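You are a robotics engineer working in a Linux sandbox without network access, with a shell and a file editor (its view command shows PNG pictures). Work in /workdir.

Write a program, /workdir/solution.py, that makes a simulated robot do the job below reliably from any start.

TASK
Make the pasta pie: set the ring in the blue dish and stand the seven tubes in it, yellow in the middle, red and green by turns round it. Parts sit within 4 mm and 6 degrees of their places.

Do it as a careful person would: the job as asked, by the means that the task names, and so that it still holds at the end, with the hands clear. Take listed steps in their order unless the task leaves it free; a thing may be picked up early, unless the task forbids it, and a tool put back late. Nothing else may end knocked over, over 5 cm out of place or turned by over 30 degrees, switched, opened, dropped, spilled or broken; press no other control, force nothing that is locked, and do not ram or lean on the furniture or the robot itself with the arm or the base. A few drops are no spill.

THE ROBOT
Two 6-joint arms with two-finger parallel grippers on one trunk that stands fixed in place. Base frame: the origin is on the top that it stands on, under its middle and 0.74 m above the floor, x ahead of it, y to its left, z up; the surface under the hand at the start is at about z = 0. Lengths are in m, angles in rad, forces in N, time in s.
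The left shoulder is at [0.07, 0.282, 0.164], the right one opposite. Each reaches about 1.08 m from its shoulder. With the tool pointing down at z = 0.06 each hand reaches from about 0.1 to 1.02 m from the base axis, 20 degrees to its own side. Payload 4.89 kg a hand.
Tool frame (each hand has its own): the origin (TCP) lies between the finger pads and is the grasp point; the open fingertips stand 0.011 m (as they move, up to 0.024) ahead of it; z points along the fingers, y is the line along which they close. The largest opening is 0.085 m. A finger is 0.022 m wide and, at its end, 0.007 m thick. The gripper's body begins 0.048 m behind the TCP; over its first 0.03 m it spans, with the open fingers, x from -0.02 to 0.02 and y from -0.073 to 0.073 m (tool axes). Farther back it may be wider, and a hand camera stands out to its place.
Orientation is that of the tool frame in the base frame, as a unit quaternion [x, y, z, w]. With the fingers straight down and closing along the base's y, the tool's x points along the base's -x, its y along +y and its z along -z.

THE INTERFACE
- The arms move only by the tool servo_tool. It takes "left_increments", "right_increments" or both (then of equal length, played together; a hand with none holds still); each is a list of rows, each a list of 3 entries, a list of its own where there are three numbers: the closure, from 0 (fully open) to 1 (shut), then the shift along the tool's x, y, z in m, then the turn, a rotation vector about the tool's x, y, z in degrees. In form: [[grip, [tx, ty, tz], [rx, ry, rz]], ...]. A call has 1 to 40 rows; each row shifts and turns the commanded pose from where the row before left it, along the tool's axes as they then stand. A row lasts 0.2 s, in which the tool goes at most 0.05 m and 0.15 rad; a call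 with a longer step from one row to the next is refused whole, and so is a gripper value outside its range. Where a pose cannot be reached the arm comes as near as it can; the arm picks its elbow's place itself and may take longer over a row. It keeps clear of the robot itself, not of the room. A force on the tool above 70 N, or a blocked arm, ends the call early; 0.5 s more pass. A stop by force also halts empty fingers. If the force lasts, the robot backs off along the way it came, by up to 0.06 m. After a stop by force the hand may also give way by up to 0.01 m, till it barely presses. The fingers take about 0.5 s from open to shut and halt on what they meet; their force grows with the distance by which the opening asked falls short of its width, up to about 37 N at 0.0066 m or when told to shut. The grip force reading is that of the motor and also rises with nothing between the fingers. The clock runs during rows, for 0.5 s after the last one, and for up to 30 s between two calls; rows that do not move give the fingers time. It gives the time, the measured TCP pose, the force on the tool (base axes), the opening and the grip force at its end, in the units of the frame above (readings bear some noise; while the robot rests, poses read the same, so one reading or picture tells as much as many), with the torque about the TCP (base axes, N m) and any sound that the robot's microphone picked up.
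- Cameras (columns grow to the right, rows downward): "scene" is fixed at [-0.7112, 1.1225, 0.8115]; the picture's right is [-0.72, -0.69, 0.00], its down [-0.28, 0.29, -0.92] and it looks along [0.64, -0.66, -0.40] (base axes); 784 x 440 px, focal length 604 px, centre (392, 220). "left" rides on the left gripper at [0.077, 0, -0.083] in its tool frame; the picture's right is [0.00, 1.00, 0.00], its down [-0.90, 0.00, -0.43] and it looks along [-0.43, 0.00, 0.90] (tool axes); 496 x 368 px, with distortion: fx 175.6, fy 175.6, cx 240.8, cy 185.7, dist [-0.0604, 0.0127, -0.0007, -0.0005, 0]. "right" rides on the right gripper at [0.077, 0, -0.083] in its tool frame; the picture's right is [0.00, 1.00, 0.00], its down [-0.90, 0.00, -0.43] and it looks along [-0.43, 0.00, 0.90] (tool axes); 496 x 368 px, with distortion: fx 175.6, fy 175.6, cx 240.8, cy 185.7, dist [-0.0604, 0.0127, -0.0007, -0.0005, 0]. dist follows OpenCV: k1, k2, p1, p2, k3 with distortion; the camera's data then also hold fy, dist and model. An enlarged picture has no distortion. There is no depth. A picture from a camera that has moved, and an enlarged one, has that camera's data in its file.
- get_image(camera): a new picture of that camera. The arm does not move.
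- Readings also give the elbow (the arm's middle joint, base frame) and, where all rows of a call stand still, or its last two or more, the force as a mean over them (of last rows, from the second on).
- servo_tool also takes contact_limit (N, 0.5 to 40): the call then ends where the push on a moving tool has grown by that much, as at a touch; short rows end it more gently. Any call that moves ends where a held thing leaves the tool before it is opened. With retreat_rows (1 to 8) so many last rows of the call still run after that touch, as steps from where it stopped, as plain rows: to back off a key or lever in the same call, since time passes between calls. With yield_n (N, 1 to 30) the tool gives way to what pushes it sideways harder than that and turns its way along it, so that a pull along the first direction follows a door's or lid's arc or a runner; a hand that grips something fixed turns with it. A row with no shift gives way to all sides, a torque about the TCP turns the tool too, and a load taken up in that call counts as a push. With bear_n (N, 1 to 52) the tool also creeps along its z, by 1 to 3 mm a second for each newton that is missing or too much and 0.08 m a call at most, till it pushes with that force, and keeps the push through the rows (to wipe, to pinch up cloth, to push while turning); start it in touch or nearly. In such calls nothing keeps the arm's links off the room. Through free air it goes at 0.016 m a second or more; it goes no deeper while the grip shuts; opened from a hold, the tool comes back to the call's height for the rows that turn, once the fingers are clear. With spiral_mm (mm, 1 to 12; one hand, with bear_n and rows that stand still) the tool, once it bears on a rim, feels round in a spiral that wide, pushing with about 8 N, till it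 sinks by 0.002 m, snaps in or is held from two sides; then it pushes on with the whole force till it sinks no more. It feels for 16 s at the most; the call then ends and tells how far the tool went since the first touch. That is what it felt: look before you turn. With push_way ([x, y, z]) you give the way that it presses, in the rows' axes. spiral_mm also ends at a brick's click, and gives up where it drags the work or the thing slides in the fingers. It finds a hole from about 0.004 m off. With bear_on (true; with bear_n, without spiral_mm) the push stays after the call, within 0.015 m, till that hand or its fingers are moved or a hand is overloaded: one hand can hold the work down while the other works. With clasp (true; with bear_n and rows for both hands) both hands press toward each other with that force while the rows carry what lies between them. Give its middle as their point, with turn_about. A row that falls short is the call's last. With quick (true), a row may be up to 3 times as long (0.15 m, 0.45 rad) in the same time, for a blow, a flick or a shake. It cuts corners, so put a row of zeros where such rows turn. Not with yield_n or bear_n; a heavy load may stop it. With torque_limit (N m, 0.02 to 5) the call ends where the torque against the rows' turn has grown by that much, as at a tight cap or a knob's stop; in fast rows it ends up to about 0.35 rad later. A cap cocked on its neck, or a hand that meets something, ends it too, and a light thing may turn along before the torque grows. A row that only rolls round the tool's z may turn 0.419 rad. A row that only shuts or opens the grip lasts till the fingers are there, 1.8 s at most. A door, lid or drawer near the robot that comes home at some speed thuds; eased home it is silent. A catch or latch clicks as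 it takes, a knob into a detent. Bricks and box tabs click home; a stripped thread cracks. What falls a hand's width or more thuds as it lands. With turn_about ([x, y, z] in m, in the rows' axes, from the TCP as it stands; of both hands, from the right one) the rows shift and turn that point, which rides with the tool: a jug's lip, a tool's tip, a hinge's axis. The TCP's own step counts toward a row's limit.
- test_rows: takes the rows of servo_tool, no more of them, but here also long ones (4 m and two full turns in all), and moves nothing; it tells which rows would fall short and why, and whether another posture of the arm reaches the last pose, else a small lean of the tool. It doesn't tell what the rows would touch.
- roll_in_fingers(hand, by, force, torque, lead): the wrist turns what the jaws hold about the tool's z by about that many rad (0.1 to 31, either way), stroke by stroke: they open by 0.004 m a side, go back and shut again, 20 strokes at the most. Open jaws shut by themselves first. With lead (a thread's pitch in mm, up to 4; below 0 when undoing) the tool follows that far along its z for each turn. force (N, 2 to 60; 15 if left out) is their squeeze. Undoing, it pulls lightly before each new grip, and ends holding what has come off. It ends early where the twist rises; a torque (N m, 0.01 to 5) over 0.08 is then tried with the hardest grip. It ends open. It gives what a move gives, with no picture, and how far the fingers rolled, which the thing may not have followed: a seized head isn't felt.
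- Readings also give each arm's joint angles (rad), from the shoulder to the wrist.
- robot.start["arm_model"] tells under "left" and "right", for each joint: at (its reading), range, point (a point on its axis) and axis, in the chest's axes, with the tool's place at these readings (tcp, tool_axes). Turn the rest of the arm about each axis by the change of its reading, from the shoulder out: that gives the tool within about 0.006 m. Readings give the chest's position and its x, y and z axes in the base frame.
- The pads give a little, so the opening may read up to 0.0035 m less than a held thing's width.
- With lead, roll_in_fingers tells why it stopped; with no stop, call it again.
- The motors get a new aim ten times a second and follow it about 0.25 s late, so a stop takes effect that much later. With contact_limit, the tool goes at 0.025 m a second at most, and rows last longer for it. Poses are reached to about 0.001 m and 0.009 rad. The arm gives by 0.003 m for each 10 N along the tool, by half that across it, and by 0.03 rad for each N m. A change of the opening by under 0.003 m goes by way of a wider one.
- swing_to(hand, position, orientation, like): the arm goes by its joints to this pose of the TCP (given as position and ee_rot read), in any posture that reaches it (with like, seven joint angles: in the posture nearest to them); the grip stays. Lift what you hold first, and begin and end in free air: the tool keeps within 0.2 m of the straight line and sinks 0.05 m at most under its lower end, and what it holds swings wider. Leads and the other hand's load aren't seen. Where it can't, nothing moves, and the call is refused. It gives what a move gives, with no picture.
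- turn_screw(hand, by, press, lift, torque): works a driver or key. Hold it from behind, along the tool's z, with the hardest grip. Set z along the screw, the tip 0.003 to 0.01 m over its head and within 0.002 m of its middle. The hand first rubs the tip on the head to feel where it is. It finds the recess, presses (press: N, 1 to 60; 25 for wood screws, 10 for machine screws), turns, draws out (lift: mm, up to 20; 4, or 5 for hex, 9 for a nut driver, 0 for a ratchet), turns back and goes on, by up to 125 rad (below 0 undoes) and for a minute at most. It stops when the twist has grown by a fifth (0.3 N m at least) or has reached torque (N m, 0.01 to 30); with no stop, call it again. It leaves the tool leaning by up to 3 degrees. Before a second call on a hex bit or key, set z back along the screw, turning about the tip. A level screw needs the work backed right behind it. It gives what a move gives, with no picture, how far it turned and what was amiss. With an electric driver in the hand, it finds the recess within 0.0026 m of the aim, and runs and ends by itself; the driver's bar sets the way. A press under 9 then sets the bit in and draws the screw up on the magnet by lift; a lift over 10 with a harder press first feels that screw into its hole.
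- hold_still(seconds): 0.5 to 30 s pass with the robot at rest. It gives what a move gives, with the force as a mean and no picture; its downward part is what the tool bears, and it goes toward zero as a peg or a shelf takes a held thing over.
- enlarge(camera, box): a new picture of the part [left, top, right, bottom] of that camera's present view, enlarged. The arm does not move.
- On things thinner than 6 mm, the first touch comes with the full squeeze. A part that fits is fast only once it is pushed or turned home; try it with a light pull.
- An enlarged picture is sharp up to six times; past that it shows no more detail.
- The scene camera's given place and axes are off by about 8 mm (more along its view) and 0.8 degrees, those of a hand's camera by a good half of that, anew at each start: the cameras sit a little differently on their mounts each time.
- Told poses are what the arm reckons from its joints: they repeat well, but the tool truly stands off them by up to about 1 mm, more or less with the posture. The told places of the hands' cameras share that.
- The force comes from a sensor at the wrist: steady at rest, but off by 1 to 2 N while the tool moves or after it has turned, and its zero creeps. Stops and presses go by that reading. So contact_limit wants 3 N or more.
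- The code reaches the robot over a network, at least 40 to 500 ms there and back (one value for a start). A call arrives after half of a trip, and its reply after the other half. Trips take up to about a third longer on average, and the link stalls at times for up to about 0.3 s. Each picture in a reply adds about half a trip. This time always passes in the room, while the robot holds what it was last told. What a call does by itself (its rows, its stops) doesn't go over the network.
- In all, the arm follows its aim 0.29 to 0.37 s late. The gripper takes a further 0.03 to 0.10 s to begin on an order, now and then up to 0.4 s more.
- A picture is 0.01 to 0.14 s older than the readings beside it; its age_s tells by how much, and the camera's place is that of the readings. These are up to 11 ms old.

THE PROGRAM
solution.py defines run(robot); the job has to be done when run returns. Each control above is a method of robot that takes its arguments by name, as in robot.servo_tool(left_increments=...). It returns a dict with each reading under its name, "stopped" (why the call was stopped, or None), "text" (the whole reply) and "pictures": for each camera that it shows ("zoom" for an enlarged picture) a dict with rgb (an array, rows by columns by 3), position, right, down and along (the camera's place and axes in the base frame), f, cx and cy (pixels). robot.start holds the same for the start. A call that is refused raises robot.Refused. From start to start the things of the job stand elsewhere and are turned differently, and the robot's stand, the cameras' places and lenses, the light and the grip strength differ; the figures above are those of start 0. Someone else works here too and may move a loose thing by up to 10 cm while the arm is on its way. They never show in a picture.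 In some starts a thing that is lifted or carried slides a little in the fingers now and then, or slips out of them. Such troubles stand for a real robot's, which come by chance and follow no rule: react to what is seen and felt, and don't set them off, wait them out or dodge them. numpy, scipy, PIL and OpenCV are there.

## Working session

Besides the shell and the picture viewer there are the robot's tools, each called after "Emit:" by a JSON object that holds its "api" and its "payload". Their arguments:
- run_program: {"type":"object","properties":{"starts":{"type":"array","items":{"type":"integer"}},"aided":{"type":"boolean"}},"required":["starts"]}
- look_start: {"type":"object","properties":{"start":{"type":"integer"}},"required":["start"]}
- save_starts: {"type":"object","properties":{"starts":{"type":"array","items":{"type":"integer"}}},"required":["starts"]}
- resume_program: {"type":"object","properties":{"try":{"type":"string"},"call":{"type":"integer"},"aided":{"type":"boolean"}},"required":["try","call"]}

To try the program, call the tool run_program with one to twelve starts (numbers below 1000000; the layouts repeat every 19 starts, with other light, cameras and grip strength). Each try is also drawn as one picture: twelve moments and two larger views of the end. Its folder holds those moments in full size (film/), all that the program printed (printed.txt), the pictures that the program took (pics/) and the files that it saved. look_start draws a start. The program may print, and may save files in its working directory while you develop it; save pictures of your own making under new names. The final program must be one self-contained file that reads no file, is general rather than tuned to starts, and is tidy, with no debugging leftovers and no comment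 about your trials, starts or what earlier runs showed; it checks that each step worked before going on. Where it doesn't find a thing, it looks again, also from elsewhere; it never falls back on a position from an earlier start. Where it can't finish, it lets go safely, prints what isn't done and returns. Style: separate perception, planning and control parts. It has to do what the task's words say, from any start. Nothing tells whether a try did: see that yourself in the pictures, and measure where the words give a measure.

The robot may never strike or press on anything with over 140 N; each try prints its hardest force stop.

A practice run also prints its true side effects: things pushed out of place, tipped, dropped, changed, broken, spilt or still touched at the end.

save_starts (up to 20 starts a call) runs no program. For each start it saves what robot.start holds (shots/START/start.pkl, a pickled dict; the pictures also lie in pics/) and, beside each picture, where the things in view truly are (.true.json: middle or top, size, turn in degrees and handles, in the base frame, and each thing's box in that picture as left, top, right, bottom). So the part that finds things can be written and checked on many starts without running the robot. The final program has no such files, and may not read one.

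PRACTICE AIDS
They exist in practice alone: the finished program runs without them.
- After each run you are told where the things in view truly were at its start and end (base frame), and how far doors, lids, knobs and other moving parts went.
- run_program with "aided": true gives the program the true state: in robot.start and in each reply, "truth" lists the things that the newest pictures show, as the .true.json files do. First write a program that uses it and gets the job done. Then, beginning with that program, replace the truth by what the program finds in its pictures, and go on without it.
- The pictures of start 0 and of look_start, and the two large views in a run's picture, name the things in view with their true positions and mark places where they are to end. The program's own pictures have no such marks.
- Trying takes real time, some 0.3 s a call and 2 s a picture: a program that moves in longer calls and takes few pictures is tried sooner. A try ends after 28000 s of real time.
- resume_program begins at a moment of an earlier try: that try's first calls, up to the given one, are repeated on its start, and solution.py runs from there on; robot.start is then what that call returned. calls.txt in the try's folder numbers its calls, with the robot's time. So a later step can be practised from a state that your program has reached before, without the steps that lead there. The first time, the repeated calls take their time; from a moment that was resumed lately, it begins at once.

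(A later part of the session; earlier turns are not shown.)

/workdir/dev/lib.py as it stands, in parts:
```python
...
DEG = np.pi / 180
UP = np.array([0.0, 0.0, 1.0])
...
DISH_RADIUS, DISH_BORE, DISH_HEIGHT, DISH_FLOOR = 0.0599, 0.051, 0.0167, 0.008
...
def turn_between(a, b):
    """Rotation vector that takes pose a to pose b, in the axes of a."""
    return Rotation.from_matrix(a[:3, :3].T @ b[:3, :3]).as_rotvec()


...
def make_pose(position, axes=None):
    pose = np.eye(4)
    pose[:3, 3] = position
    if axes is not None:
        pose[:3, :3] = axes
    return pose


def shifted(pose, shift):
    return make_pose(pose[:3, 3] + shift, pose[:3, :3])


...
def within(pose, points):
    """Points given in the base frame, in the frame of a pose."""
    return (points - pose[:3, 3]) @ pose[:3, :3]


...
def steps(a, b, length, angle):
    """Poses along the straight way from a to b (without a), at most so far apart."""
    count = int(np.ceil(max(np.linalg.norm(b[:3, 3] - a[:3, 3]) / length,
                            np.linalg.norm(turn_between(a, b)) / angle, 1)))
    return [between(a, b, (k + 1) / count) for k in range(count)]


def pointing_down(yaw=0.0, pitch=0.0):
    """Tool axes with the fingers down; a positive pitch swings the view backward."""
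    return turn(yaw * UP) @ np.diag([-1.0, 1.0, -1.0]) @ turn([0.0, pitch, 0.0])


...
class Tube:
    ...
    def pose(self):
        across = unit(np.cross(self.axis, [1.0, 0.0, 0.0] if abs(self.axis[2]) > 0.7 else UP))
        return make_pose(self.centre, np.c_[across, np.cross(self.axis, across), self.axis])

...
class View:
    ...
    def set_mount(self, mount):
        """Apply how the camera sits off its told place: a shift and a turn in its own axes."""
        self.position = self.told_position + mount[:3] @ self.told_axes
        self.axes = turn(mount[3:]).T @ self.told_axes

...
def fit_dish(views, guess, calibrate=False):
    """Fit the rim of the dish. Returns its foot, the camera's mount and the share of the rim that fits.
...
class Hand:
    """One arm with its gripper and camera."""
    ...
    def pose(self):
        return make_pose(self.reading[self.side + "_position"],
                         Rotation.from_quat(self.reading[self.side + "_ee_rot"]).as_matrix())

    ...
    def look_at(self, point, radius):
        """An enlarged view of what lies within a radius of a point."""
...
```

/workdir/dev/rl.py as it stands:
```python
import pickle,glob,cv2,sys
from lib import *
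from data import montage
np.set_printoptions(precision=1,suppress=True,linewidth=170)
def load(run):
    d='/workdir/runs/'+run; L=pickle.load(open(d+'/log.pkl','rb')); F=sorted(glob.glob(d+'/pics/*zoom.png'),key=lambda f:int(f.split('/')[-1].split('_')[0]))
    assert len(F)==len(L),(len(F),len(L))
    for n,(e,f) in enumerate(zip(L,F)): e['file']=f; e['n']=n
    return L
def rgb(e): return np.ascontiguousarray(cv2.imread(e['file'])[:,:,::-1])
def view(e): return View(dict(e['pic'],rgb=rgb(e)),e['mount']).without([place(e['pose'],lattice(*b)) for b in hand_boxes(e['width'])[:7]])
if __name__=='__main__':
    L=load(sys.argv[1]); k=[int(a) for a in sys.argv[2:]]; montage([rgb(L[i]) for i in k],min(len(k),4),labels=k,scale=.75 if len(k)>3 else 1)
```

View /workdir/dev/a.png

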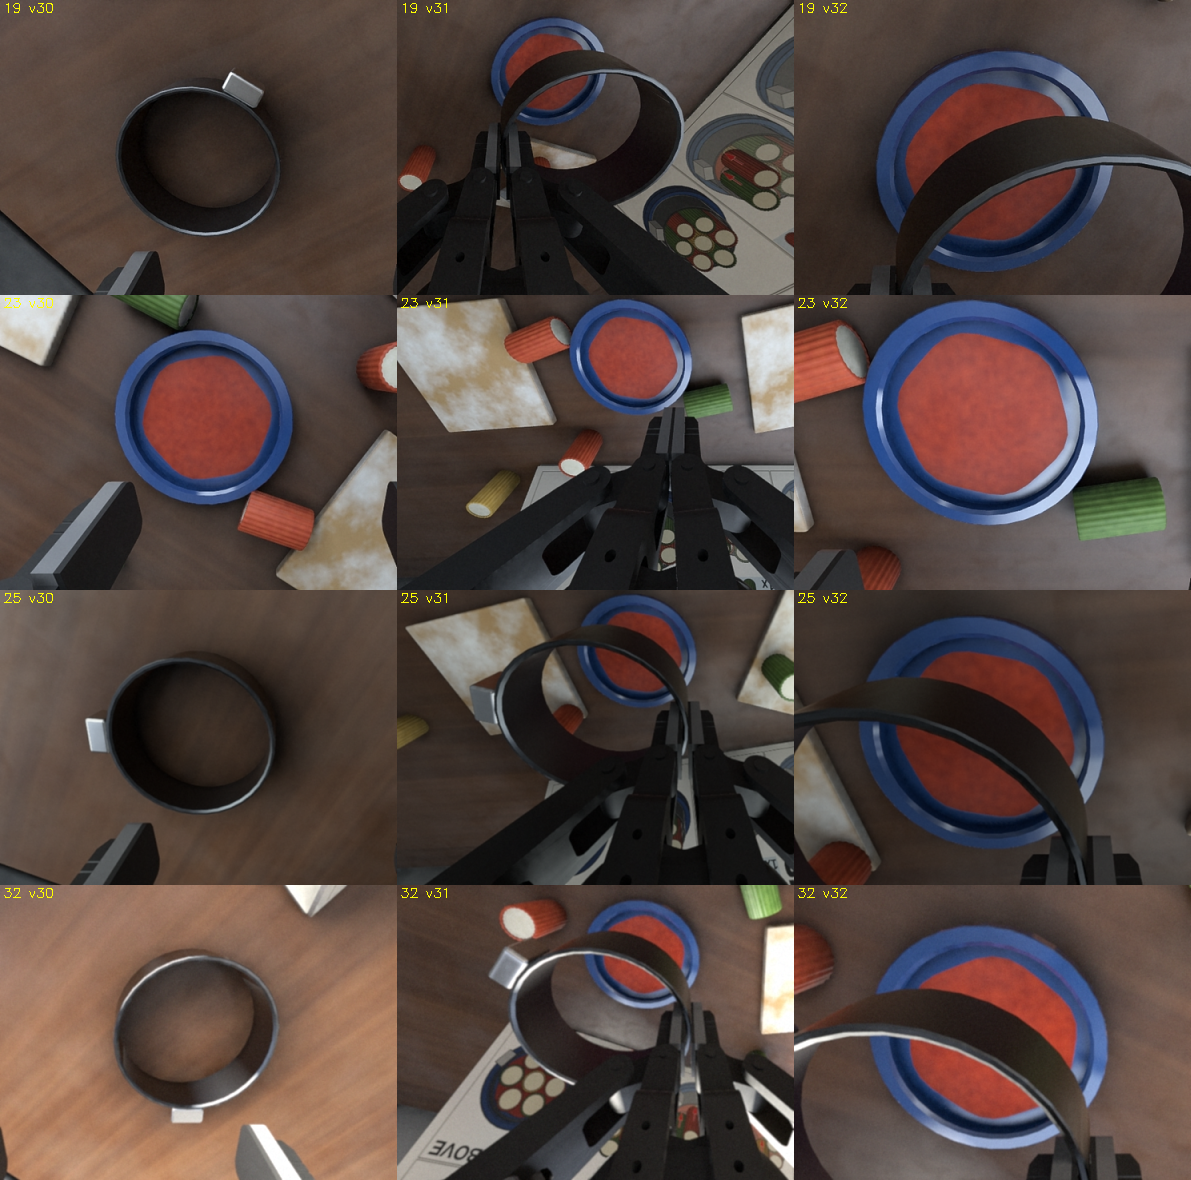

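```bash
cd /workdir/runs; for s in 22 24 26 27; do echo == $s; grep -v "^ *in \[\]" 010_start$s/trace.txt | grep -v "^ *loose" | cut -c1-230 | head -24 | tail -21; done
```

```text
== 22
  44   74.8 fit_dish [v20, v21] [254.8 -88.9   0. ] -> [[254.7 -89.    0. ], [], 1.0000]  
  44   74.8 fit_ring [v20, v21] [254.7 -89.   42. ] 0.0060 -> None  
  44   74.8 read_pie [v20, v21] table[270. -90.   0.] dish[254.7 -89.    0. ] leaf[426.4 -91.9   0. ] None boards0
  56   87.0 read_table [v22, v23, v24, v25, v26, v27, v28, v29] table[270. -90.   0.] dish[254.7 -89.    0. ] leaf[426.5 -91.9   0. ] ring[298.2 293.6   0. ] b0.0 t[0. 0.] boards2
  56   87.0 choose [ring[298.2 293.6   0. ] b0.0 t[0. 0.]] -> [ring[298.2 293.6   0. ] b0.0 t[0. 0.], right]  
  59   96.4 approach . -> V([256.6 269.6  41. ] z[ 0.  0. -1.] x[ 0.5 -0.9  0. ] o30 c0.3 rp0)  
  60   96.4 fit_ring [v30] [298.2 293.6  34. ] 0.0120 -> ring[300.7 292.7   1.3] b-44.0 t[0.5 0.1]  
  60   96.4 fit_ring [v30] [301.  292.7  34. ] 0.0030 -> ring[301.  293.3   0. ] b-44.0 t[0. 0.]  
  60   96.4 look_closely ring[298.2 293.6   0. ] b0.0 t[0. 0.] -> ring[301.  293.3   0. ] b-44.0 t[0. 0.]  
  62   98.8 approach . -> V([253.  292.5  41. ] z[ 0.  0. -1.] x[ 0. -1.  0.] o30 c0.3 rp0)  
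  63  100.4 set_opening right 0.0300 -> None at[253.5 292.7 135.1] w30.5 F[-4.3, -0.6, 6.5] 
  64  104.0 feel_to right [253.  292.5  66. ] 0.0050 6 -> 0.0003 at[253.7 292.5  66.3] w30.5 F[-0.3, 0.6, 0.1] 
  65  106.5 feel_to right [253.  292.5  41. ] 0.0030 5 -> 0.0008 at[252.5 292.9  41.8] w30.5 F[0.6, -0.5, -0.6] 
  66  108.1 set_opening right 0.0000 -> None at[252.5 292.9  41.7] w4.1 F[0.3, -0.4, 0.1] 
  68  110.5   ! servo_tool {'stopped': 'stopped in row 2 (right hand): the held thing left the tool; the commanded pose is now the measured one'}
  68  110.5 SETBACK stopped in row 2 (right hand): the held thing left the tool; the commanded pose is now the measured one ['next_step', 'set_ring', 'go', 'move']
  69  117.7 feel_to right [253.  292.5  41. ] 0.0030 -> 0.0012 at[252.4 292.5  42.2] w0.0 F[-0.3, 0.3, 0.8] 
  70  119.1 set_opening right 0.0130 -> None at[252.4 292.5  42.1] w12.7 F[-0.2, 0.2, 0.7] 
  72  122.6   ! servo_tool {'left hand out of reach, approached as far as the arm can': 'row 6 (row 6: the arm would meet the other arm; short by 0.019 m and 0.0 rad)'}
  72  122.6 SETBACK the arm fell short ['next_step', 'inspect_pie', 'use', 'go', 'move']
  73  124.0 set_opening right 0.0260 -> None at[252.2 292.6 134.9] w25.9 F[-0.1, 1.1, 1.1] 
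== 24
  44   70.3 fit_dish [v20, v21] [355.4 -89.1   0. ] -> [[355.4 -89.    0. ], [], 1.0000]  
  44   70.3 fit_ring [v20, v21] [355.4 -89.   42. ] 0.0060 -> None  
  44   70.3 read_pie [v20, v21] table[310. -85.   0.] dish[355.4 -89.    0. ] leaf[ 531.7 -154.8    0. ] None boards0
  56   82.1 read_table [v22, v23, v24, v25, v26, v27, v28, v29] table[345. -90.   0.] dish[355.4 -89.    0. ] leaf[ 528.1 -155.4    0. ] ring[182.1 280.3   0. ] b0.0 t[0. 0.] boards2
  56   82.1 choose [ring[182.1 280.3   0. ] b0.0 t[0. 0.]] -> [ring[182.1 280.3   0. ] b0.0 t[0. 0.], right]  
  59   95.3 approach . -> V([169.7 233.9  41. ] z[ 0.  0. -1.] x[ 1.  -0.3  0. ] o30 c0.3 rp0)  
  60   95.3 fit_ring [v30] [182.1 280.3  34. ] 0.0120 -> ring[176.3 279.6   0.7] b59.5 t[-0.1  0.3]  
  60   95.3 fit_ring [v30] [176.2 279.8  34. ] 0.0030 -> ring[176. 280.   0.] b59.5 t[0. 0.]  
  60   95.3 look_closely ring[182.1 280.3   0. ] b0.0 t[0. 0.] -> ring[176. 280.   0.] b59.5 t[0. 0.]  
  62   96.6 approach . -> V([163.2 233.7  41. ] z[ 0.  0. -1.] x[ 1.  -0.3  0. ] o30 c0.1 rp0)  
  63   98.1 set_opening right 0.0300 -> None at[163.4 233.9 135.4] w30.4 F[2.6, -3.5, -2.1] 
  64  101.6 feel_to right [163.2 233.7  66. ] 0.0050 6 -> -0.0006 at[163.  233.7  65.4] w30.4 F[0.7, -0.1, 1.2] 
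  65  104.1 feel_to right [163.2 233.7  41. ] 0.0030 5 -> -0.0001 at[163.5 233.8  40.9] w30.4 F[-0.1, 0.0, -0.8] 
  66  105.4 set_opening right 0.0000 -> None at[163.5 233.7  40.9] w4.0 F[-0.1, -0.6, -0.5] 
  69  112.6 fit_ring [v31] [356.7 -88.1 127.9] 0.0080 -> ring[355.7 -88.   93.7] b-50.0 t[0.1 0.4]  
  70  112.6 fit_dish [v32] [355.4 -89.    0. ] -> [[355.7 -90.1   0. ], [], 0.8750]  
  72  118.8   ! servo_tool {'stopped': "stopped in row 14 (right hand): the force on the tool changed by as much as was asked; the commanded pose now lies on the row's line, as far along as the tool got"}
  72  118.8 feel_to right [399.3 -70.6  46.2] 0.0015 -> 0.0091 at[398.8 -70.7  55.3] w4.0 F[0.7, -0.3, -0.6] 
  72  118.8 SETBACK the ring caught on the dish ['next_step', 'set_ring']
  75  132.6   ! servo_tool {'right hand out of reach, approached as far as the arm can': 'row 20 (row 20: the arm would meet the other arm; short by 0.003 m and 0.0 rad)'}
  75  132.6 feel_to right [163.2 233.7  41. ] 0.0030 -> 0.0392 at[162.  233.   80.2] w4.0 F[-0.9, -0.5, -0.4] 
== 26
  44   77.5 fit_dish [v20, v21] [354.9 -88.8   0. ] -> [[354.9 -89.    0. ], [], 1.0000]  
  44   77.5 fit_ring [v20, v21] [354.9 -89.   42. ] 0.0060 -> None  
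  44   77.5 read_pie [v20, v21] table[340. -85.   0.] dish[354.9 -89.    0. ] leaf[491.1 -62.    0. ] None boards0
  56   91.0 read_table [v22, v23, v24, v25, v26, v27, v28, v29] table[340. -90.   0.] dish[354.9 -89.    0. ] leaf[492.3 -66.1   0. ] ring[209.2 276.3   0. ] b0.0 t[0. 0.] boards2
  56   91.0 choose [ring[209.2 276.3   0. ] b0.0 t[0. 0.]] -> [ring[209.2 276.3   0. ] b0.0 t[0. 0.], right]  
  59  102.7 approach . -> V([175.3 242.3  41. ] z[ 0.  0. -1.] x[ 0.7 -0.7  0. ] o30 c0.1 rp0)  
  60  102.7 fit_ring [v30] [209.2 276.3  34. ] 0.0120 -> ring[207.  276.5   0.5] b119.0 t[ 0.1 -0.1]  
  60  102.7 fit_ring [v30] [207.1 276.4  34. ] 0.0030 -> ring[207.  276.7   0. ] b119.0 t[0. 0.]  
  60  102.7 look_closely ring[209.2 276.3   0. ] b0.0 t[0. 0.] -> ring[207.  276.7   0. ] b119.0 t[0. 0.]  
  62  106.5 approach . -> V([218.7 230.1  41. ] z[ 0.  0. -1.] x[1.  0.2 0. ] o30 c0.3 rp0)  
  63  108.2 set_opening right 0.0300 -> None at[220.  230.7 135.3] w30.4 F[2.3, -4.0, -1.5] 
  64  111.8 feel_to right [218.7 230.1  66. ] 0.0050 6 -> 0.0007 at[218.1 230.3  66.7] w30.4 F[-0.1, -0.1, 0.5] 
  65  114.4 feel_to right [218.7 230.1  41. ] 0.0030 5 -> -0.0006 at[219.2 230.2  40.4] w30.4 F[0.2, -0.5, -0.3] 
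  66  116.0 set_opening right 0.0000 -> None at[219.2 230.2  40.3] w3.9 F[0.1, -0.2, -0.6] 
  69  125.5 fit_ring [v31] [355.2 -89.  127.4] 0.0080 -> ring[355.2 -88.6  94.6] b-109.0 t[-0.5 -0.1]  
  70  125.5 fit_dish [v32] [354.9 -89.    0. ] -> [[354.4 -89.6   0. ], [], 0.8750]  
  72  130.4   ! servo_tool {'stopped': "stopped in row 13 (right hand): the force on the tool changed by as much as was asked; the commanded pose now lies on the row's line, as far along as the tool got"}
  72  130.4 feel_to right [383.  -51.2  44.4] 0.0015 -> 0.0113 at[382.9 -51.2  55.7] w3.9 F[-0.6, 1.4, -0.2] 
  72  130.4 SETBACK the ring caught on the dish ['next_step', 'set_ring']
  75  147.2 feel_to right [218.7 230.1  41. ] 0.0030 -> 0.0017 at[219.4 230.   42.7] w3.9 F[-0.7, 1.4, -0.9] 
  76  148.6 set_opening right 0.0169 -> None at[219.4 230.1  42.5] w16.8 F[-0.6, 1.1, -0.5] 
== 27
  15   15.6 SETBACK there is no clear way for the arm ['next_step', 'survey', 'go']
  15   15.6 set_opening right 0.0850 -> None at[ 440.2 -300.2  360.4] w85.1 F[0.2, 0.3, 0.8] 
  15   15.6 SETBACK there is no clear way for the arm ['next_step', 'survey', 'go']
  15   15.6 set_opening right 0.0850 -> None at[ 440.2 -300.2  360.4] w85.1 F[0.2, 0.3, 0.8] 
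  15   15.6 SETBACK there is no clear way for the arm ['next_step', 'survey', 'go']
  15   15.6 set_opening right 0.0850 -> None at[ 440.2 -300.2  360.4] w85.1 F[0.2, 0.3, 0.8] 
  15   15.6 SETBACK there is no clear way for the arm ['next_step', 'survey', 'go']
  15   15.6 set_opening right 0.0850 -> None at[ 440.2 -300.2  360.4] w85.1 F[0.2, 0.3, 0.8] 
  15   15.6 SETBACK there is no clear way for the arm ['next_step', 'survey', 'go']
  15   15.6 set_opening right 0.0850 -> None at[ 440.2 -300.2  360.4] w85.1 F[0.2, 0.3, 0.8] 
  15   15.6 SETBACK there is no clear way for the arm ['next_step', 'survey', 'go']
  15   15.6 set_opening right 0.0850 -> None at[ 440.2 -300.2  360.4] w85.1 F[0.2, 0.3, 0.8] 
  15   15.6 SETBACK there is no clear way for the arm ['next_step', 'survey', 'go']
  15   15.6 set_opening right 0.0850 -> None at[ 440.2 -300.2  360.4] w85.1 F[0.2, 0.3, 0.8] 
  15   15.6 SETBACK there is no clear way for the arm ['next_step', 'survey', 'go']
  15   15.6 Traceback (most recent call last):
  File "solution.py", line 1553, in make_pie
    if not self.next_step():
           ~~~~~~~~~~~~~~^^
  File "solution.py", line 1520, in next_step
    self.survey()
```

```bash
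cd /workdir/dev; cat lib.py > ../solution.py; cat >> ../solution.py <<'E'


def run(robot):
    F=open('trace.txt','w'); np.set_printoptions(precision=2,suppress=True,linewidth=200)
    h=Hand(robot,'left'); S={'c':h.pose}
    def go(goal,step=.045,tag='',**k):
        ps=[S['c']]+steps(S['c'],goal,step,.13)
        rows=[[0.6,within(a,b[:3,3]).tolist(),(turn_between(a,b)/DEG).tolist()] for a,b in zip(ps,ps[1:])]
        h.reading=robot.servo_tool(left_increments=rows,**k); S['c']=goal
        F.write('%s %s %s F%s T%s\n'%(tag,(h.pose[:3,3]-goal[:3,3])*1000,goal[:3,:3]@turn_between(goal,h.pose)/DEG,h.reading['left_contact_force'],h.reading['left_wrist_torque']))
    go(shifted(S['c'],UP*.08)); go(make_pose([.3,.3,.35],pointing_down())); go(make_pose([.3,0,.25],pointing_down()))
    for i in range(5): go(shifted(S['c'],UP*-.005),tag='down5')
    for i in range(4): go(shifted(S['c'],UP*-.015),.003,tag='down15c',contact_limit=5)
    for d in ([1,0,0],[-1,0,0],[0,1,0],[0,-1,0]):
        for i in range(6): go(shifted(S['c'],np.array(d)*.0003),tag=str(d))
    for d in ([1,0,0],[-1,0,0],[0,1,0],[0,-1,0]):
        for i in range(3): go(shifted(S['c'],np.array(d)*.0004-UP*.004),tag='d'+str(d))
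E
```

```text
(no output)
```

Emit:
{"api": "run_program", "payload": {"starts": [19], "aided": true}}

```text
start 19: the program ran to its end; ended at 55 s after 48 calls; force stops 0; side effects: none; picture: runs/011_start19/film.png
truly, at the start (base frame, m): baking ring middle [0.314, 0.337, 0.017], turned -62.0 degrees; filled pasta tube middle [0.432, -0.274, 0.034], turned 38.0 degrees; filled pasta tube middle [0.426, 0.208, 0.024], turned -54.0 degrees; filled pasta tube middle [0.436, 0.087, 0.024], turned 171.0 degrees; filled pasta tube middle [0.265, -0.26, 0.024], turned -78.0 degrees; filled pasta tube middle [0.297, 0.064, 0.034], turned -177.0 degrees; filled pasta tube middle [0.409, -0.206, 0.034], turned 39.0 degrees; filled pasta tube middle [0.289, -0.362, 0.024], turned 166.0 degrees; leaflet middle [0.64, -0.119, 0.133], turned -87.0 degrees; floured board middle [0.413, -0.237, 0.005], turned -84.0 degrees; floured board middle [0.315, 0.076, 0.005], turned -88.0 degrees
truly, at the end (base frame, m): baking ring middle [0.314, 0.337, 0.017], turned -62.0 degrees; filled pasta tube middle [0.432, -0.274, 0.034], turned 38.0 degrees; filled pasta tube middle [0.426, 0.208, 0.024], turned -54.0 degrees; filled pasta tube middle [0.436, 0.087, 0.024], turned 171.0 degrees; filled pasta tube middle [0.265, -0.26, 0.024], turned -78.0 degrees; filled pasta tube middle [0.409, -0.206, 0.034], turned 39.0 degrees; filled pasta tube middle [0.289, -0.362, 0.024], turned 166.0 degrees; floured board middle [0.315, 0.076, 0.005], turned -88.0 degrees; iron pie dish middle [0.355, -0.089, 0.009], turned -90.0 degrees; floured board middle [0.413, -0.237, 0.005], turned -84.0 degrees; leaflet middle [0.64, -0.119, 0.133], turned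 -87.0 degrees
```

```bash
cd /workdir/runs; cat 011_start19/trace.txt
```

```text
 [-0.3 -0.2  0. ] [-0.11 -0.11  0.  ] F[-0.6, 0.6, -0.1] T[-0.09, -0.1, 0.0]
 [-0.4  0.2 -0.2] [-0.11 -0.23  0.  ] F[-0.6, 0.2, -0.2] T[-0.02, -0.07, 0.01]
 [-0.4  0.4 -0.2] [0.23 0.   0.  ] F[-0.2, -0.1, 0.4] T[-0.02, -0.03, 0.01]
down5 [-0.1  0.4  0.6] [0. 0. 0.] F[0.0, 0.6, 0.0] T[-0.07, -0.01, 0.01]
down5 [-0.2  0.4  0.2] [0. 0. 0.] F[-0.1, 0.2, 0.2] T[-0.01, -0.01, 0.01]
down5 [-0.1  0.7  0.2] [0. 0. 0.] F[-0.1, 0.2, 0.4] T[-0.02, -0.01, 0.03]
down5 [0.1 0.5 0.7] [0. 0. 0.] F[-0.3, 0.3, 0.5] T[-0.04, -0.04, 0.02]
down5 [0.  0.5 0.3] [0. 0. 0.] F[0.1, 0.5, 0.6] T[-0.07, 0.0, 0.03]
down15c [0.2 0.2 0.7] [0. 0. 0.] F[-0.3, -0.3, 0.3] T[0.03, -0.03, 0.0]
down15c [0.3 0.1 0. ] [0. 0. 0.] F[0.3, 0.3, -0.3] T[-0.03, 0.03, -0.02]
down15c [0.4 0.2 0.6] [0. 0. 0.] F[0.2, 0.5, 0.3] T[-0.08, 0.05, 0.02]
down15c [0.4 0.4 0. ] [0. 0. 0.] F[-0.1, -0.4, -0.8] T[0.07, -0.02, -0.02]
[1, 0, 0] [0.  0.4 0.2] [0. 0. 0.] F[-0.4, -0.4, -0.3] T[0.07, -0.06, -0.02]
[1, 0, 0] [0.6 0.3 0.2] [0. 0. 0.] F[-0.7, -0.2, -0.7] T[0.04, -0.09, -0.01]
[1, 0, 0] [0.3 0.3 0.2] [0. 0. 0.] F[-0.3, 0.1, -0.2] T[-0.01, -0.04, 0.01]
[1, 0, 0] [-0.   0.3  0.2] [0. 0. 0.] F[-0.4, -0.1, -0.3] T[0.02, -0.06, -0.02]
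[1, 0, 0] [0.6 0.2 0.2] [0. 0. 0.] F[-0.4, 0.1, 0.0] T[0.0, -0.06, -0.02]
[1, 0, 0] [0.3 0.2 0.1] [0. 0. 0.] F[-1.1, 0.0, -0.2] T[0.02, -0.14, -0.02]
[-1, 0, 0] [0.6 0.2 0.1] [0. 0. 0.] F[-0.9, -0.1, -0.1] T[0.03, -0.13, -0.02]
[-1, 0, 0] [-0.   0.3  0.2] [0. 0. 0.] F[-0.6, -0.4, -0.6] T[0.06, -0.09, -0.01]
[-1, 0, 0] [0.2 0.3 0.2] [0. 0. 0.] F[-0.5, -0.1, -0.6] T[0.03, -0.08, 0.0]
[-1, 0, 0] [0.5 0.3 0.2] [0. 0. 0.] F[-0.7, -0.3, -0.4] T[0.05, -0.11, 0.0]
[-1, 0, 0] [0.8 0.3 0.2] [0. 0. 0.] F[-0.7, 0.0, -0.6] T[0.02, -0.1, -0.01]
[-1, 0, 0] [0.  0.4 0.2] [0. 0. 0.] F[-0.2, -0.2, 0.0] T[0.05, -0.03, -0.02]
[0, 1, 0] [0.  0.1 0.2] [0. 0. 0.] F[-0.2, -0.3, -0.1] T[0.06, -0.02, -0.02]
[0, 1, 0] [ 0.  -0.2  0.2] [0. 0. 0.] F[0.0, -0.3, -0.2] T[0.07, 0.0, -0.02]
[0, 1, 0] [0.2 0.3 0. ] [0. 0. 0.] F[-0.3, -0.2, -0.1] T[0.04, -0.05, -0.01]
[0, 1, 0] [0.2 0.  0. ] [0. 0. 0.] F[-0.3, 0.0, -0.3] T[0.0, -0.04, -0.02]
[0, 1, 0] [ 0.2 -0.3  0. ] [0. 0. 0.] F[-0.5, -0.5, -0.3] T[0.07, -0.07, -0.01]
[0, 1, 0] [0.4 0.1 0. ] [0. 0. 0.] F[-0.6, -0.7, -0.6] T[0.11, -0.07, -0.02]
[0, -1, 0] [0.4 0.5 0. ] [0. 0. 0.] F[-0.5, -0.6, -0.4] T[0.09, -0.07, -0.02]
[0, -1, 0] [ 0.   0.2 -0.2] [0. 0. 0.] F[-0.6, -0.4, -0.5] T[0.08, -0.08, -0.02]
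[0, -1, 0] [ 0.   0.5 -0.2] [0. 0. 0.] F[-0.6, -0.3, -0.4] T[0.04, -0.09, -0.01]
[0, -1, 0] [ 0.   0.8 -0.2] [0. 0. 0.] F[-0.4, -0.3, 0.0] T[0.04, -0.06, -0.01]
[0, -1, 0] [ 0.  -0.2 -0.2] [0. 0. 0.] F[0.1, 0.0, -0.6] T[0.02, 0.0, -0.01]
[0, -1, 0] [ 0.   0.1 -0.2] [0. 0. 0.] F[-0.3, -0.1, -0.5] T[0.03, -0.05, 0.0]
d[1, 0, 0] [-0.3 -0.   0.4] [0. 0. 0.] F[-0.1, -0.9, -0.2] T[0.13, -0.02, 0.01]
d[1, 0, 0] [ 0.6 -0.   0.3] [0. 0. 0.] F[-0.7, -0.1, 0.0] T[0.01, -0.11, 0.0]
d[1, 0, 0] [ 0.3 -0.2 -0.1] [0. 0. 0.] F[-0.4, -0.3, -0.1] T[0.06, -0.05, 0.0]
d[-1, 0, 0] [ 0.4 -0.   0.2] [0. 0. 0.] F[-0.5, -0.4, -0.4] T[0.08, -0.08, -0.02]
d[-1, 0, 0] [0.1 0.2 0.3] [0. 0. 0.] F[-0.5, 0.1, -0.8] T[0.01, -0.09, 0.0]
d[-1, 0, 0] [ 0.4 -0.   0.3] [0. 0. 0.] F[-0.6, 0.0, -0.4] T[0.02, -0.09, -0.01]
d[0, 1, 0] [ 0.4 -0.4  0.2] [0. 0. 0.] F[-0.5, -0.7, -0.4] T[0.1, -0.08, 0.0]
d[0, 1, 0] [ 0.2  0.2 -0.3] [0. 0. 0.] F[-0.2, -0.2, -0.4] T[0.04, -0.03, 0.0]
d[0, 1, 0] [ 0.3 -0.3  0.7] [0. 0. 0.] F[-0.6, -0.2, -0.2] T[0.04, -0.1, -0.01]
d[0, -1, 0] [0.3 0.3 0.7] [0. 0. 0.] F[-0.1, -0.5, -0.4] T[0.09, -0.02, 0.01]
d[0, -1, 0] [0.6 0.4 0.6] [0. 0. 0.] F[-0.1, -0.5, -0.1] T[0.08, -0.02, -0.02]
d[0, -1, 0] [ 0.4 -0.2  0.4] [0. 0. 0.] F[0.1, -0.2, -0.5] T[0.04, 0.01, 0.01]
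```

```bash
cd /workdir/dev; cat lib.py > ../solution.py; cat >> ../solution.py <<'E'


def run(robot):
    F=open('trace.txt','w'); np.set_printoptions(precision=2,suppress=True,linewidth=200)
    h=Hand(robot,'left'); S={'c':h.pose}; dish=np.array([.355,-.089,0])
    def go(goal,step=.045,tag='',**k):
        ps=[S['c']]+steps(S['c'],goal,step,.13)
        rows=[[0.0,within(a,b[:3,3]).tolist(),(turn_between(a,b)/DEG).tolist()] for a,b in zip(ps,ps[1:])]
        h.reading=robot.servo_tool(left_increments=rows,**k); S['c']=goal
        if not tag: return
        v=h.look_at(dish+UP*DISH_HEIGHT,.075); d,_,sh=fit_dish([v],dish); d,_,sh=fit_dish([v],d)
        cam=goal@h.camera
        told=v.told_position-cam[:3,3]; rot=turn_between(cam,make_pose(v.told_position,v.told_axes.T))/DEG
        v.told_position=cam[:3,3]; v.told_axes=cam[:3,:3].T; v.set_mount(np.zeros(6)); d2,_,sh=fit_dish([v],d)
        F.write('%s read%s cam%s rot%s | dish by told %s by cmd %s %.2f\n'%(tag,(h.pose[:3,3]-goal[:3,3])*1000,told*1000,rot,(d-dish)[:2]*1000,(d2-dish)[:2]*1000,sh))
    go(shifted(S['c'],UP*.08)); go(make_pose([.3,.3,.35],pointing_down())); go(make_pose([.355,-.089,.15],pointing_down()))
    for i in range(3): go(shifted(S['c'],UP*-.002),tag='down2')
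    for d in ([1,0,0],[-1,0,0],[0,1,0],[0,-1,0]):
        for i in range(6): go(shifted(S['c'],np.array(d)*.0003),tag=str(d))
    for d in ([1,0,0],[-1,0,0],[0,1,0],[0,-1,0]):
        for i in range(2): go(shifted(S['c'],np.array(d)*.005),tag='big'+str(d))
E
```

```text
(no output)
```

Emit:
{"api": "run_program", "payload": {"starts": [19], "aided": true}}

```text
start 19: the program ran to its end; ended at 54 s after 73 calls; force stops 0; side effects: none; picture: runs/012_start19/film.png
truly, at the start (base frame, m): baking ring middle [0.314, 0.337, 0.017], turned -62.0 degrees; filled pasta tube middle [0.432, -0.274, 0.034], turned 38.0 degrees; filled pasta tube middle [0.426, 0.208, 0.024], turned -54.0 degrees; filled pasta tube middle [0.436, 0.087, 0.024], turned 171.0 degrees; filled pasta tube middle [0.265, -0.26, 0.024], turned -78.0 degrees; filled pasta tube middle [0.297, 0.064, 0.034], turned -177.0 degrees; filled pasta tube middle [0.409, -0.206, 0.034], turned 39.0 degrees; filled pasta tube middle [0.289, -0.362, 0.024], turned 166.0 degrees; leaflet middle [0.64, -0.119, 0.133], turned -87.0 degrees; floured board middle [0.413, -0.237, 0.005], turned -84.0 degrees; floured board middle [0.315, 0.076, 0.005], turned -88.0 degrees
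truly, at the end (base frame, m): baking ring middle [0.314, 0.337, 0.017], turned -62.0 degrees; filled pasta tube middle [0.432, -0.274, 0.034], turned 38.0 degrees; filled pasta tube middle [0.426, 0.208, 0.024], turned -54.0 degrees; filled pasta tube middle [0.436, 0.087, 0.024], turned 171.0 degrees; filled pasta tube middle [0.265, -0.26, 0.024], turned -78.0 degrees; filled pasta tube middle [0.297, 0.064, 0.034], turned -177.0 degrees; filled pasta tube middle [0.409, -0.206, 0.034], turned 39.0 degrees; filled pasta tube middle [0.289, -0.362, 0.024], turned 166.0 degrees; iron pie dish middle [0.355, -0.089, 0.009], turned -90.0 degrees; floured board middle [0.413, -0.237, 0.005], turned -84.0 degrees; floured board middle [0.315, 0.076, 0.005], turned -88.0 degrees; leaflet middle [0.64, -0.119, 0.133], turned -87.0 degrees
```

```bash
cd /workdir/runs; cat 012_start19/trace.txt
```

```text
down2 read[ 0.  -0.1  0.1] cam[ 0.1 -0.   0.1] rot[-0.    0.03  0.01] | dish by told [ 3.44 -0.96] by cmd [ 4.09 -1.23] 0.30
down2 read[ 0.1 -0.1  0.3] cam[0.2 0.1 0.2] rot[-0.03  0.03  0.01] | dish by told [ 3.79 -0.77] by cmd [ 3.48 -1.17] 0.42
down2 read[ 0.1 -0.1  0.1] cam[ 0.2 -0.1  0.2] rot[0.01 0.03 0.03] | dish by told [ 4.2  -1.11] by cmd [ 3.91 -1.24] 0.33
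[1, 0, 0] read[-0.2  0.   0.1] cam[-0.1 -0.1  0.2] rot[0.01 0.04 0.03] | dish by told [ 4.43 -1.07] by cmd [ 4.41 -1.23] 0.31
[1, 0, 0] read[0.5 0.1 0. ] cam[ 0.4 -0.   0.1] rot[-0.01  0.03  0.01] | dish by told [ 3.74 -1.11] by cmd [ 3.22 -1.27] 0.38
[1, 0, 0] read[0.1 0.  0. ] cam[ 0.1 -0.   0.2] rot[-0.02  0.02  0.01] | dish by told [ 4.31 -1.  ] by cmd [ 4.06 -1.2 ] 0.33
[1, 0, 0] read[-0.2  0.   0.1] cam[-0.2 -0.   0.2] rot[-0.02  0.03  0.01] | dish by told [ 4.3  -1.02] by cmd [ 4.12 -1.26] 0.33
[1, 0, 0] read[ 0.6  0.1 -0.1] cam[ 0.7 -0.1  0. ] rot[0.01 0.03 0.02] | dish by told [ 4.38 -1.19] by cmd [ 3.76 -1.19] 0.31
[1, 0, 0] read[ 0.2  0.1 -0.1] cam[ 0.4 -0.1  0.1] rot[-0.    0.02  0.02] | dish by told [ 4.36 -1.17] by cmd [ 3.93 -1.2 ] 0.32
[-1, 0, 0] read[ 0.5  0.1 -0.1] cam[ 0.7 -0.1  0. ] rot[0.   0.02 0.02] | dish by told [ 4.35 -1.21] by cmd [2.94 2.18] 0.33
[-1, 0, 0] read[ 0.9  0.1 -0.1] cam[ 1.  -0.1  0. ] rot[0.   0.03 0.02] | dish by told [ 4.17 -1.22] by cmd [2.57 2.16] 0.34
[-1, 0, 0] read[0.2 0.  0.1] cam[0.1 0.1 0.2] rot[-0.01  0.02  0.02] | dish by told [ 4.   -0.94] by cmd [ 3.79 -1.22] 0.33
[-1, 0, 0] read[0.6 0.  0.1] cam[0.5 0.1 0.2] rot[-0.01  0.02  0.02] | dish by told [ 4.23 -0.94] by cmd [ 3.74 -1.19] 0.33
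[-1, 0, 0] read[0.9 0.  0.1] cam[0.8 0.1 0.2] rot[-0.01  0.03  0.02] | dish by told [ 3.86 -0.91] by cmd [ 3.38 -1.22] 0.33
[-1, 0, 0] read[ 0.1 -0.2  0. ] cam[0.1 0.1 0.1] rot[-0.01  0.03  0.02] | dish by told [ 4.03 -0.96] by cmd [ 4.01 -1.22] 0.32
[0, 1, 0] read[ 0.1 -0.4  0. ] cam[ 0.2 -0.1  0.1] rot[0.   0.03 0.02] | dish by told [ 4.27 -0.88] by cmd [ 3.94 -0.95] 0.33
[0, 1, 0] read[0.1 0.3 0.2] cam[0.1 0.5 0.1] rot[-0.    0.02  0.01] | dish by told [ 4.15 -0.95] by cmd [ 3.92 -1.59] 0.32
[0, 1, 0] read[0.1 0.1 0.1] cam[0.1 0.1 0.1] rot[0.   0.03 0.02] | dish by told [ 3.5  -0.89] by cmd [ 3.27 -1.14] 0.42
[0, 1, 0] read[ 0.1 -0.2  0.1] cam[ 0.1 -0.2  0.1] rot[-0.    0.03  0.02] | dish by told [ 3.5  -0.93] by cmd [ 4.03 -0.99] 0.32
[0, 1, 0] read[ 0.1 -0.5  0.1] cam[ 0.1 -0.5  0.1] rot[-0.    0.03  0.02] | dish by told [ 4.03 -1.04] by cmd [ 3.88 -0.7 ] 0.34
[0, 1, 0] read[0.2 0.3 0.1] cam[0.2 0.1 0.3] rot[-0.02  0.03  0.  ] | dish by told [ 3.8  -0.94] by cmd [ 3.24 -1.23] 0.42
[0, -1, 0] read[0.1 0.5 0.1] cam[0.1 0.4 0.3] rot[-0.02  0.03  0.01] | dish by told [ 3.7  -0.92] by cmd [ 3.86 -1.68] 0.37
[0, -1, 0] read[ 0.1 -0.1 -0.2] cam[ 0.2 -0.3  0.1] rot[-0.02  0.03  0.02] | dish by told [ 4.11 -1.09] by cmd [ 3.72 -0.95] 0.33
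[0, -1, 0] read[ 0.2  0.2 -0.2] cam[0.2 0.  0.1] rot[-0.02  0.02  0.02] | dish by told [ 3.82 -1.09] by cmd [ 3.57 -1.25] 0.37
[0, -1, 0] read[ 0.2  0.5 -0.2] cam[0.2 0.3 0.1] rot[-0.02  0.02  0.01] | dish by told [ 4.13 -1.1 ] by cmd [ 3.29 -1.44] 0.42
[0, -1, 0] read[ 0.2  0.8 -0.2] cam[0.2 0.6 0.1] rot[-0.02  0.02  0.02] | dish by told [ 3.61 -0.98] by cmd [ 3.29 -1.75] 0.42
[0, -1, 0] read[0.  0.2 0. ] cam[ 0. -0.  0.] rot[-0.01  0.03  0.01] | dish by told [ 3.38 -0.85] by cmd [ 4.17 -1.15] 0.31
big[1, 0, 0] read[ 0.4 -0.1 -0.1] cam[ 0.4 -0.  -0.1] rot[0.01 0.03 0.01] | dish by told [ 4.37 -0.94] by cmd [ 4.01 -1.03] 0.33
big[1, 0, 0] read[0.4 0.4 0. ] cam[0.7 0.5 0.2] rot[-0.    0.04 -0.01] | dish by told [ 4.77 -0.98] by cmd [ 3.92 -1.71] 0.32
big[-1, 0, 0] read[0.3 0.8 0.1] cam[ 0.2  0.7 -0.1] rot[-0.03  0.04  0.01] | dish by told [ 3.69 -0.92] by cmd [ 3.49 -1.77] 0.40
big[-1, 0, 0] read[ 0.1 -0.3  0. ] cam[ 0.1 -0.1  0. ] rot[-0.03  0.    0.03] | dish by told [ 4.19 -1.11] by cmd [ 3.56 -0.99] 0.42
big[0, 1, 0] read[ 0.5 -0.   0.7] cam[0.5 0.2 0.9] rot[-0.01  0.02  0.  ] | dish by told [ 4.39 -0.84] by cmd [ 3.3  -1.42] 0.38
big[0, 1, 0] read[0.3 0.1 0.5] cam[ 0.4 -0.   0.4] rot[ 0.01  0.01 -0.  ] | dish by told [ 4.09 -0.89] by cmd [ 3.44 -1.04] 0.32
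big[0, -1, 0] read[0.4 0.4 0.4] cam[0.3 0.5 0.4] rot[-0.02  0.02  0.02] | dish by told [ 3.97 -0.93] by cmd [ 3.5  -1.67] 0.31
big[0, -1, 0] read[0.  0.3 0.6] cam[0.  0.3 0.5] rot[-0.01  0.05  0.02] | dish by told [ 4.11 -0.97] by cmd [ 3.83 -1.67] 0.32
```

```bash
cd /workdir/runs; head -3 010_start27/trace.txt | cut -c1-250; for s in 29 31 33; do echo == $s; grep -E "SETBACK|  !" 010_start$s/trace.txt | grep -v "as was asked"| cut -c1-230 | head -12; done; grep -nE "choose|set_down|look_closely" 010_start31/trace.txt | cut -c1-200 | sed -n 3,16p
```

```text
  14   11.3 read_table [v0, v1, v2, v3, v4, v5, v6, v7] table[200. 145.   0.] dish[358.3 -91.2   0. ] leaf[ 534.5 -141.8    0. ] None boards0
        loose []
        in [] -> True  
== 29
 336  679.2 SETBACK the arm fell short ['next_step', 'stand_in_pie', 'take', 'use', 'go', 'move']
== 31
  61  103.1   ! test_rows {'right hand would fall short': 'row 6, 7, 8, 9, 10, 11, 12, 13, 14, 15, 16, 17, 18, 19, 20, 21, 22, 23, 24, 25, 26, 27 (row 6: the arm would meet the other arm; short by 0.001 m and 0.122 rad; no clear p
 268  494.6   ! test_rows {'left hand would fall short': 'row 23, 24, 25, 26 (row 23: the arm would meet the other arm; short by 0.02 m and 0.087 rad; another posture of the arm reaches the last pose)'}
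 282  520.3   ! test_rows {'left hand would fall short': 'row 24, 25, 26, 27 (row 24: the arm would meet the other arm; short by 0.026 m and 0.122 rad; another posture of the arm reaches the last pose)'}
 315  582.7   ! test_rows {'left hand would fall short': 'row 24, 25, 26, 27 (row 24: the arm would meet the other arm; short by 0.021 m and 0.105 rad; another posture of the arm reaches the last pose)'}
 319  589.1   ! test_rows {'left hand would fall short': 'row 24, 25, 26, 27 (row 24: the arm would meet the other arm; short by 0.024 m and 0.105 rad; another posture of the arm reaches the last pose)'}
 333  615.5   ! test_rows {'left hand would fall short': 'row 24, 25, 26, 27 (row 24: the arm would meet the other arm; short by 0.026 m and 0.122 rad; another posture of the arm reaches the last pose)'}
 350  647.8   ! test_rows {'left hand would fall short': 'row 24, 25, 26, 27 (row 24: the arm would meet the other arm; short by 0.023 m and 0.105 rad; another posture of the arm reaches the last pose)'}
 354  654.4   ! test_rows {'left hand would fall short': 'row 24, 25, 26, 27 (row 24: the arm would meet the other arm; short by 0.024 m and 0.105 rad; another posture of the arm reaches the last pose)'}
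 368  680.5   ! test_rows {'left hand would fall short': 'row 24, 25, 26, 27 (row 24: the arm would meet the other arm; short by 0.021 m and 0.105 rad; another posture of the arm reaches the last pose)'}
 385  712.6   ! test_rows {'left hand would fall short': 'row 24, 25, 26, 27 (row 24: the arm would meet the other arm; short by 0.023 m and 0.105 rad; another posture of the arm reaches the last pose)'}
 402  744.5   ! test_rows {'left hand would fall short': 'row 24, 25, 26, 27 (row 24: the arm would meet the other arm; short by 0.023 m and 0.105 rad; another posture of the arm reaches the last pose)'}
 406  750.6   ! test_rows {'left hand would fall short': 'row 24, 25, 26, 27 (row 24: the arm would meet the other arm; short by 0.026 m and 0.122 rad; another posture of the arm reaches the last pose)'}
== 33
 115  190.7 SETBACK the thing is not where it was ['next_step', 'put_aside', 'take', 'look_closely']
 131  222.2 SETBACK the hand has no room there ['next_step', 'put_aside', 'take', 'approach']
 153  269.9 SETBACK the fingers do not hold what they should ['next_step', 'put_aside', 'take', 'check_hold']
 203  367.1 SETBACK the fingers do not hold what they should ['next_step', 'stand_in_pie', 'take', 'check_hold']
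 269  489.1 SETBACK the arm fell short ['next_step', 'stand_in_pie', 'take', 'approach', 'move']
 284  515.4 SETBACK the arm fell short ['next_step', 'stand_in_pie', 'take', 'approach', 'move']
 299  541.1 SETBACK the arm fell short ['next_step', 'stand_in_pie', 'take', 'approach', 'move']
 340  616.3 SETBACK the arm fell short ['next_step', 'stand_in_pie', 'take', 'approach', 'move']
 451  819.0   ! servo_tool {'stopped': 'stopped in row 4 (left hand): the held thing left the tool; the commanded pose is now the measured one'}
 451  819.0 SETBACK the fingers do not hold what they should ['next_step', 'stand_in_pie', 'take', 'check_hold']
36:  80  142.3 choose [r[  80.2 -120.3   15. ] t90.0] 6.5000 -> [r[  80.2 -120.3   15. ] t90.0, left]  (1.6s)
38:  84  154.3 look_closely r[  80.2 -120.3   15. ] t90.0 -> r[  77.2 -121.6   25. ] t90.0  
49:  97  187.3 set_down . -0.9599 -> [  18.8 -119.8   40.9]  
50:  97  187.3 choose [g[ 137.7 -269.4   34. ] t0.0, g[156.8 121.4  34. ] t0.0, g[312.5  83.8  24. ] t0.0] -> [g[312.5  83.8  24. ] t0.0, left]  (4.1s)
52: 101  202.8 look_closely g[312.5  83.8  24. ] t0.0 -> g[312.2  80.8  24. ] t0.0  
77: 122  235.1 choose [r[ 276.7 -139.8   24. ] t0.0, r[155.5 180.1  34. ] t0.0, r[   4.8 -119.7   22.2] t0.2] -> [r[ 276.7 -139.8   24. ] t0.0, left]  (4.7s)
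79: 125  244.1 look_closely r[ 276.7 -139.8   24. ] t0.0 -> r[ 276.2 -141.    24. ] t0.0  
103: 146  277.0 choose [r[155.5 180.1  34. ] t0.0, r[   4.8 -119.7   22.2] t0.2] -> [r[155.5 180.1  34. ] t0.0, right]  (3.7s)
105: 150  290.6 look_closely r[155.5 180.1  34. ] t0.0 -> r[153.8 181.3  34. ] t0.0  
129: 172  327.6 choose [g[154.7 120.5  34. ] t0.0, g[ 137.7 -269.4   34. ] t0.0] -> [g[154.7 120.5  34. ] t0.0, right]  (2.7s)
131: 176  338.2 look_closely g[154.7 120.5  34. ] t0.0 -> g[155.  120.6  34. ] t0.0  
155: 198  373.2 choose [y[ 304.1 -372.1   24. ] t0.0] -> [y[ 304.1 -372.1   24. ] t0.0, right]  (1.3s)
157: 201  378.2 look_closely y[ 304.1 -372.1   24. ] t0.0 -> y[ 303.9 -371.6   24. ] t0.0  
181: 222  409.5 choose [g[ 137.7 -269.4   34. ] t0.0] -> [g[ 137.7 -269.4   34. ] t0.0, left]  (1.7s)
```

```bash
cd /workdir/dev; python3 rl.py 010_start27 0 1 2 3 4 5 6 7
```

```text
(no output)
```

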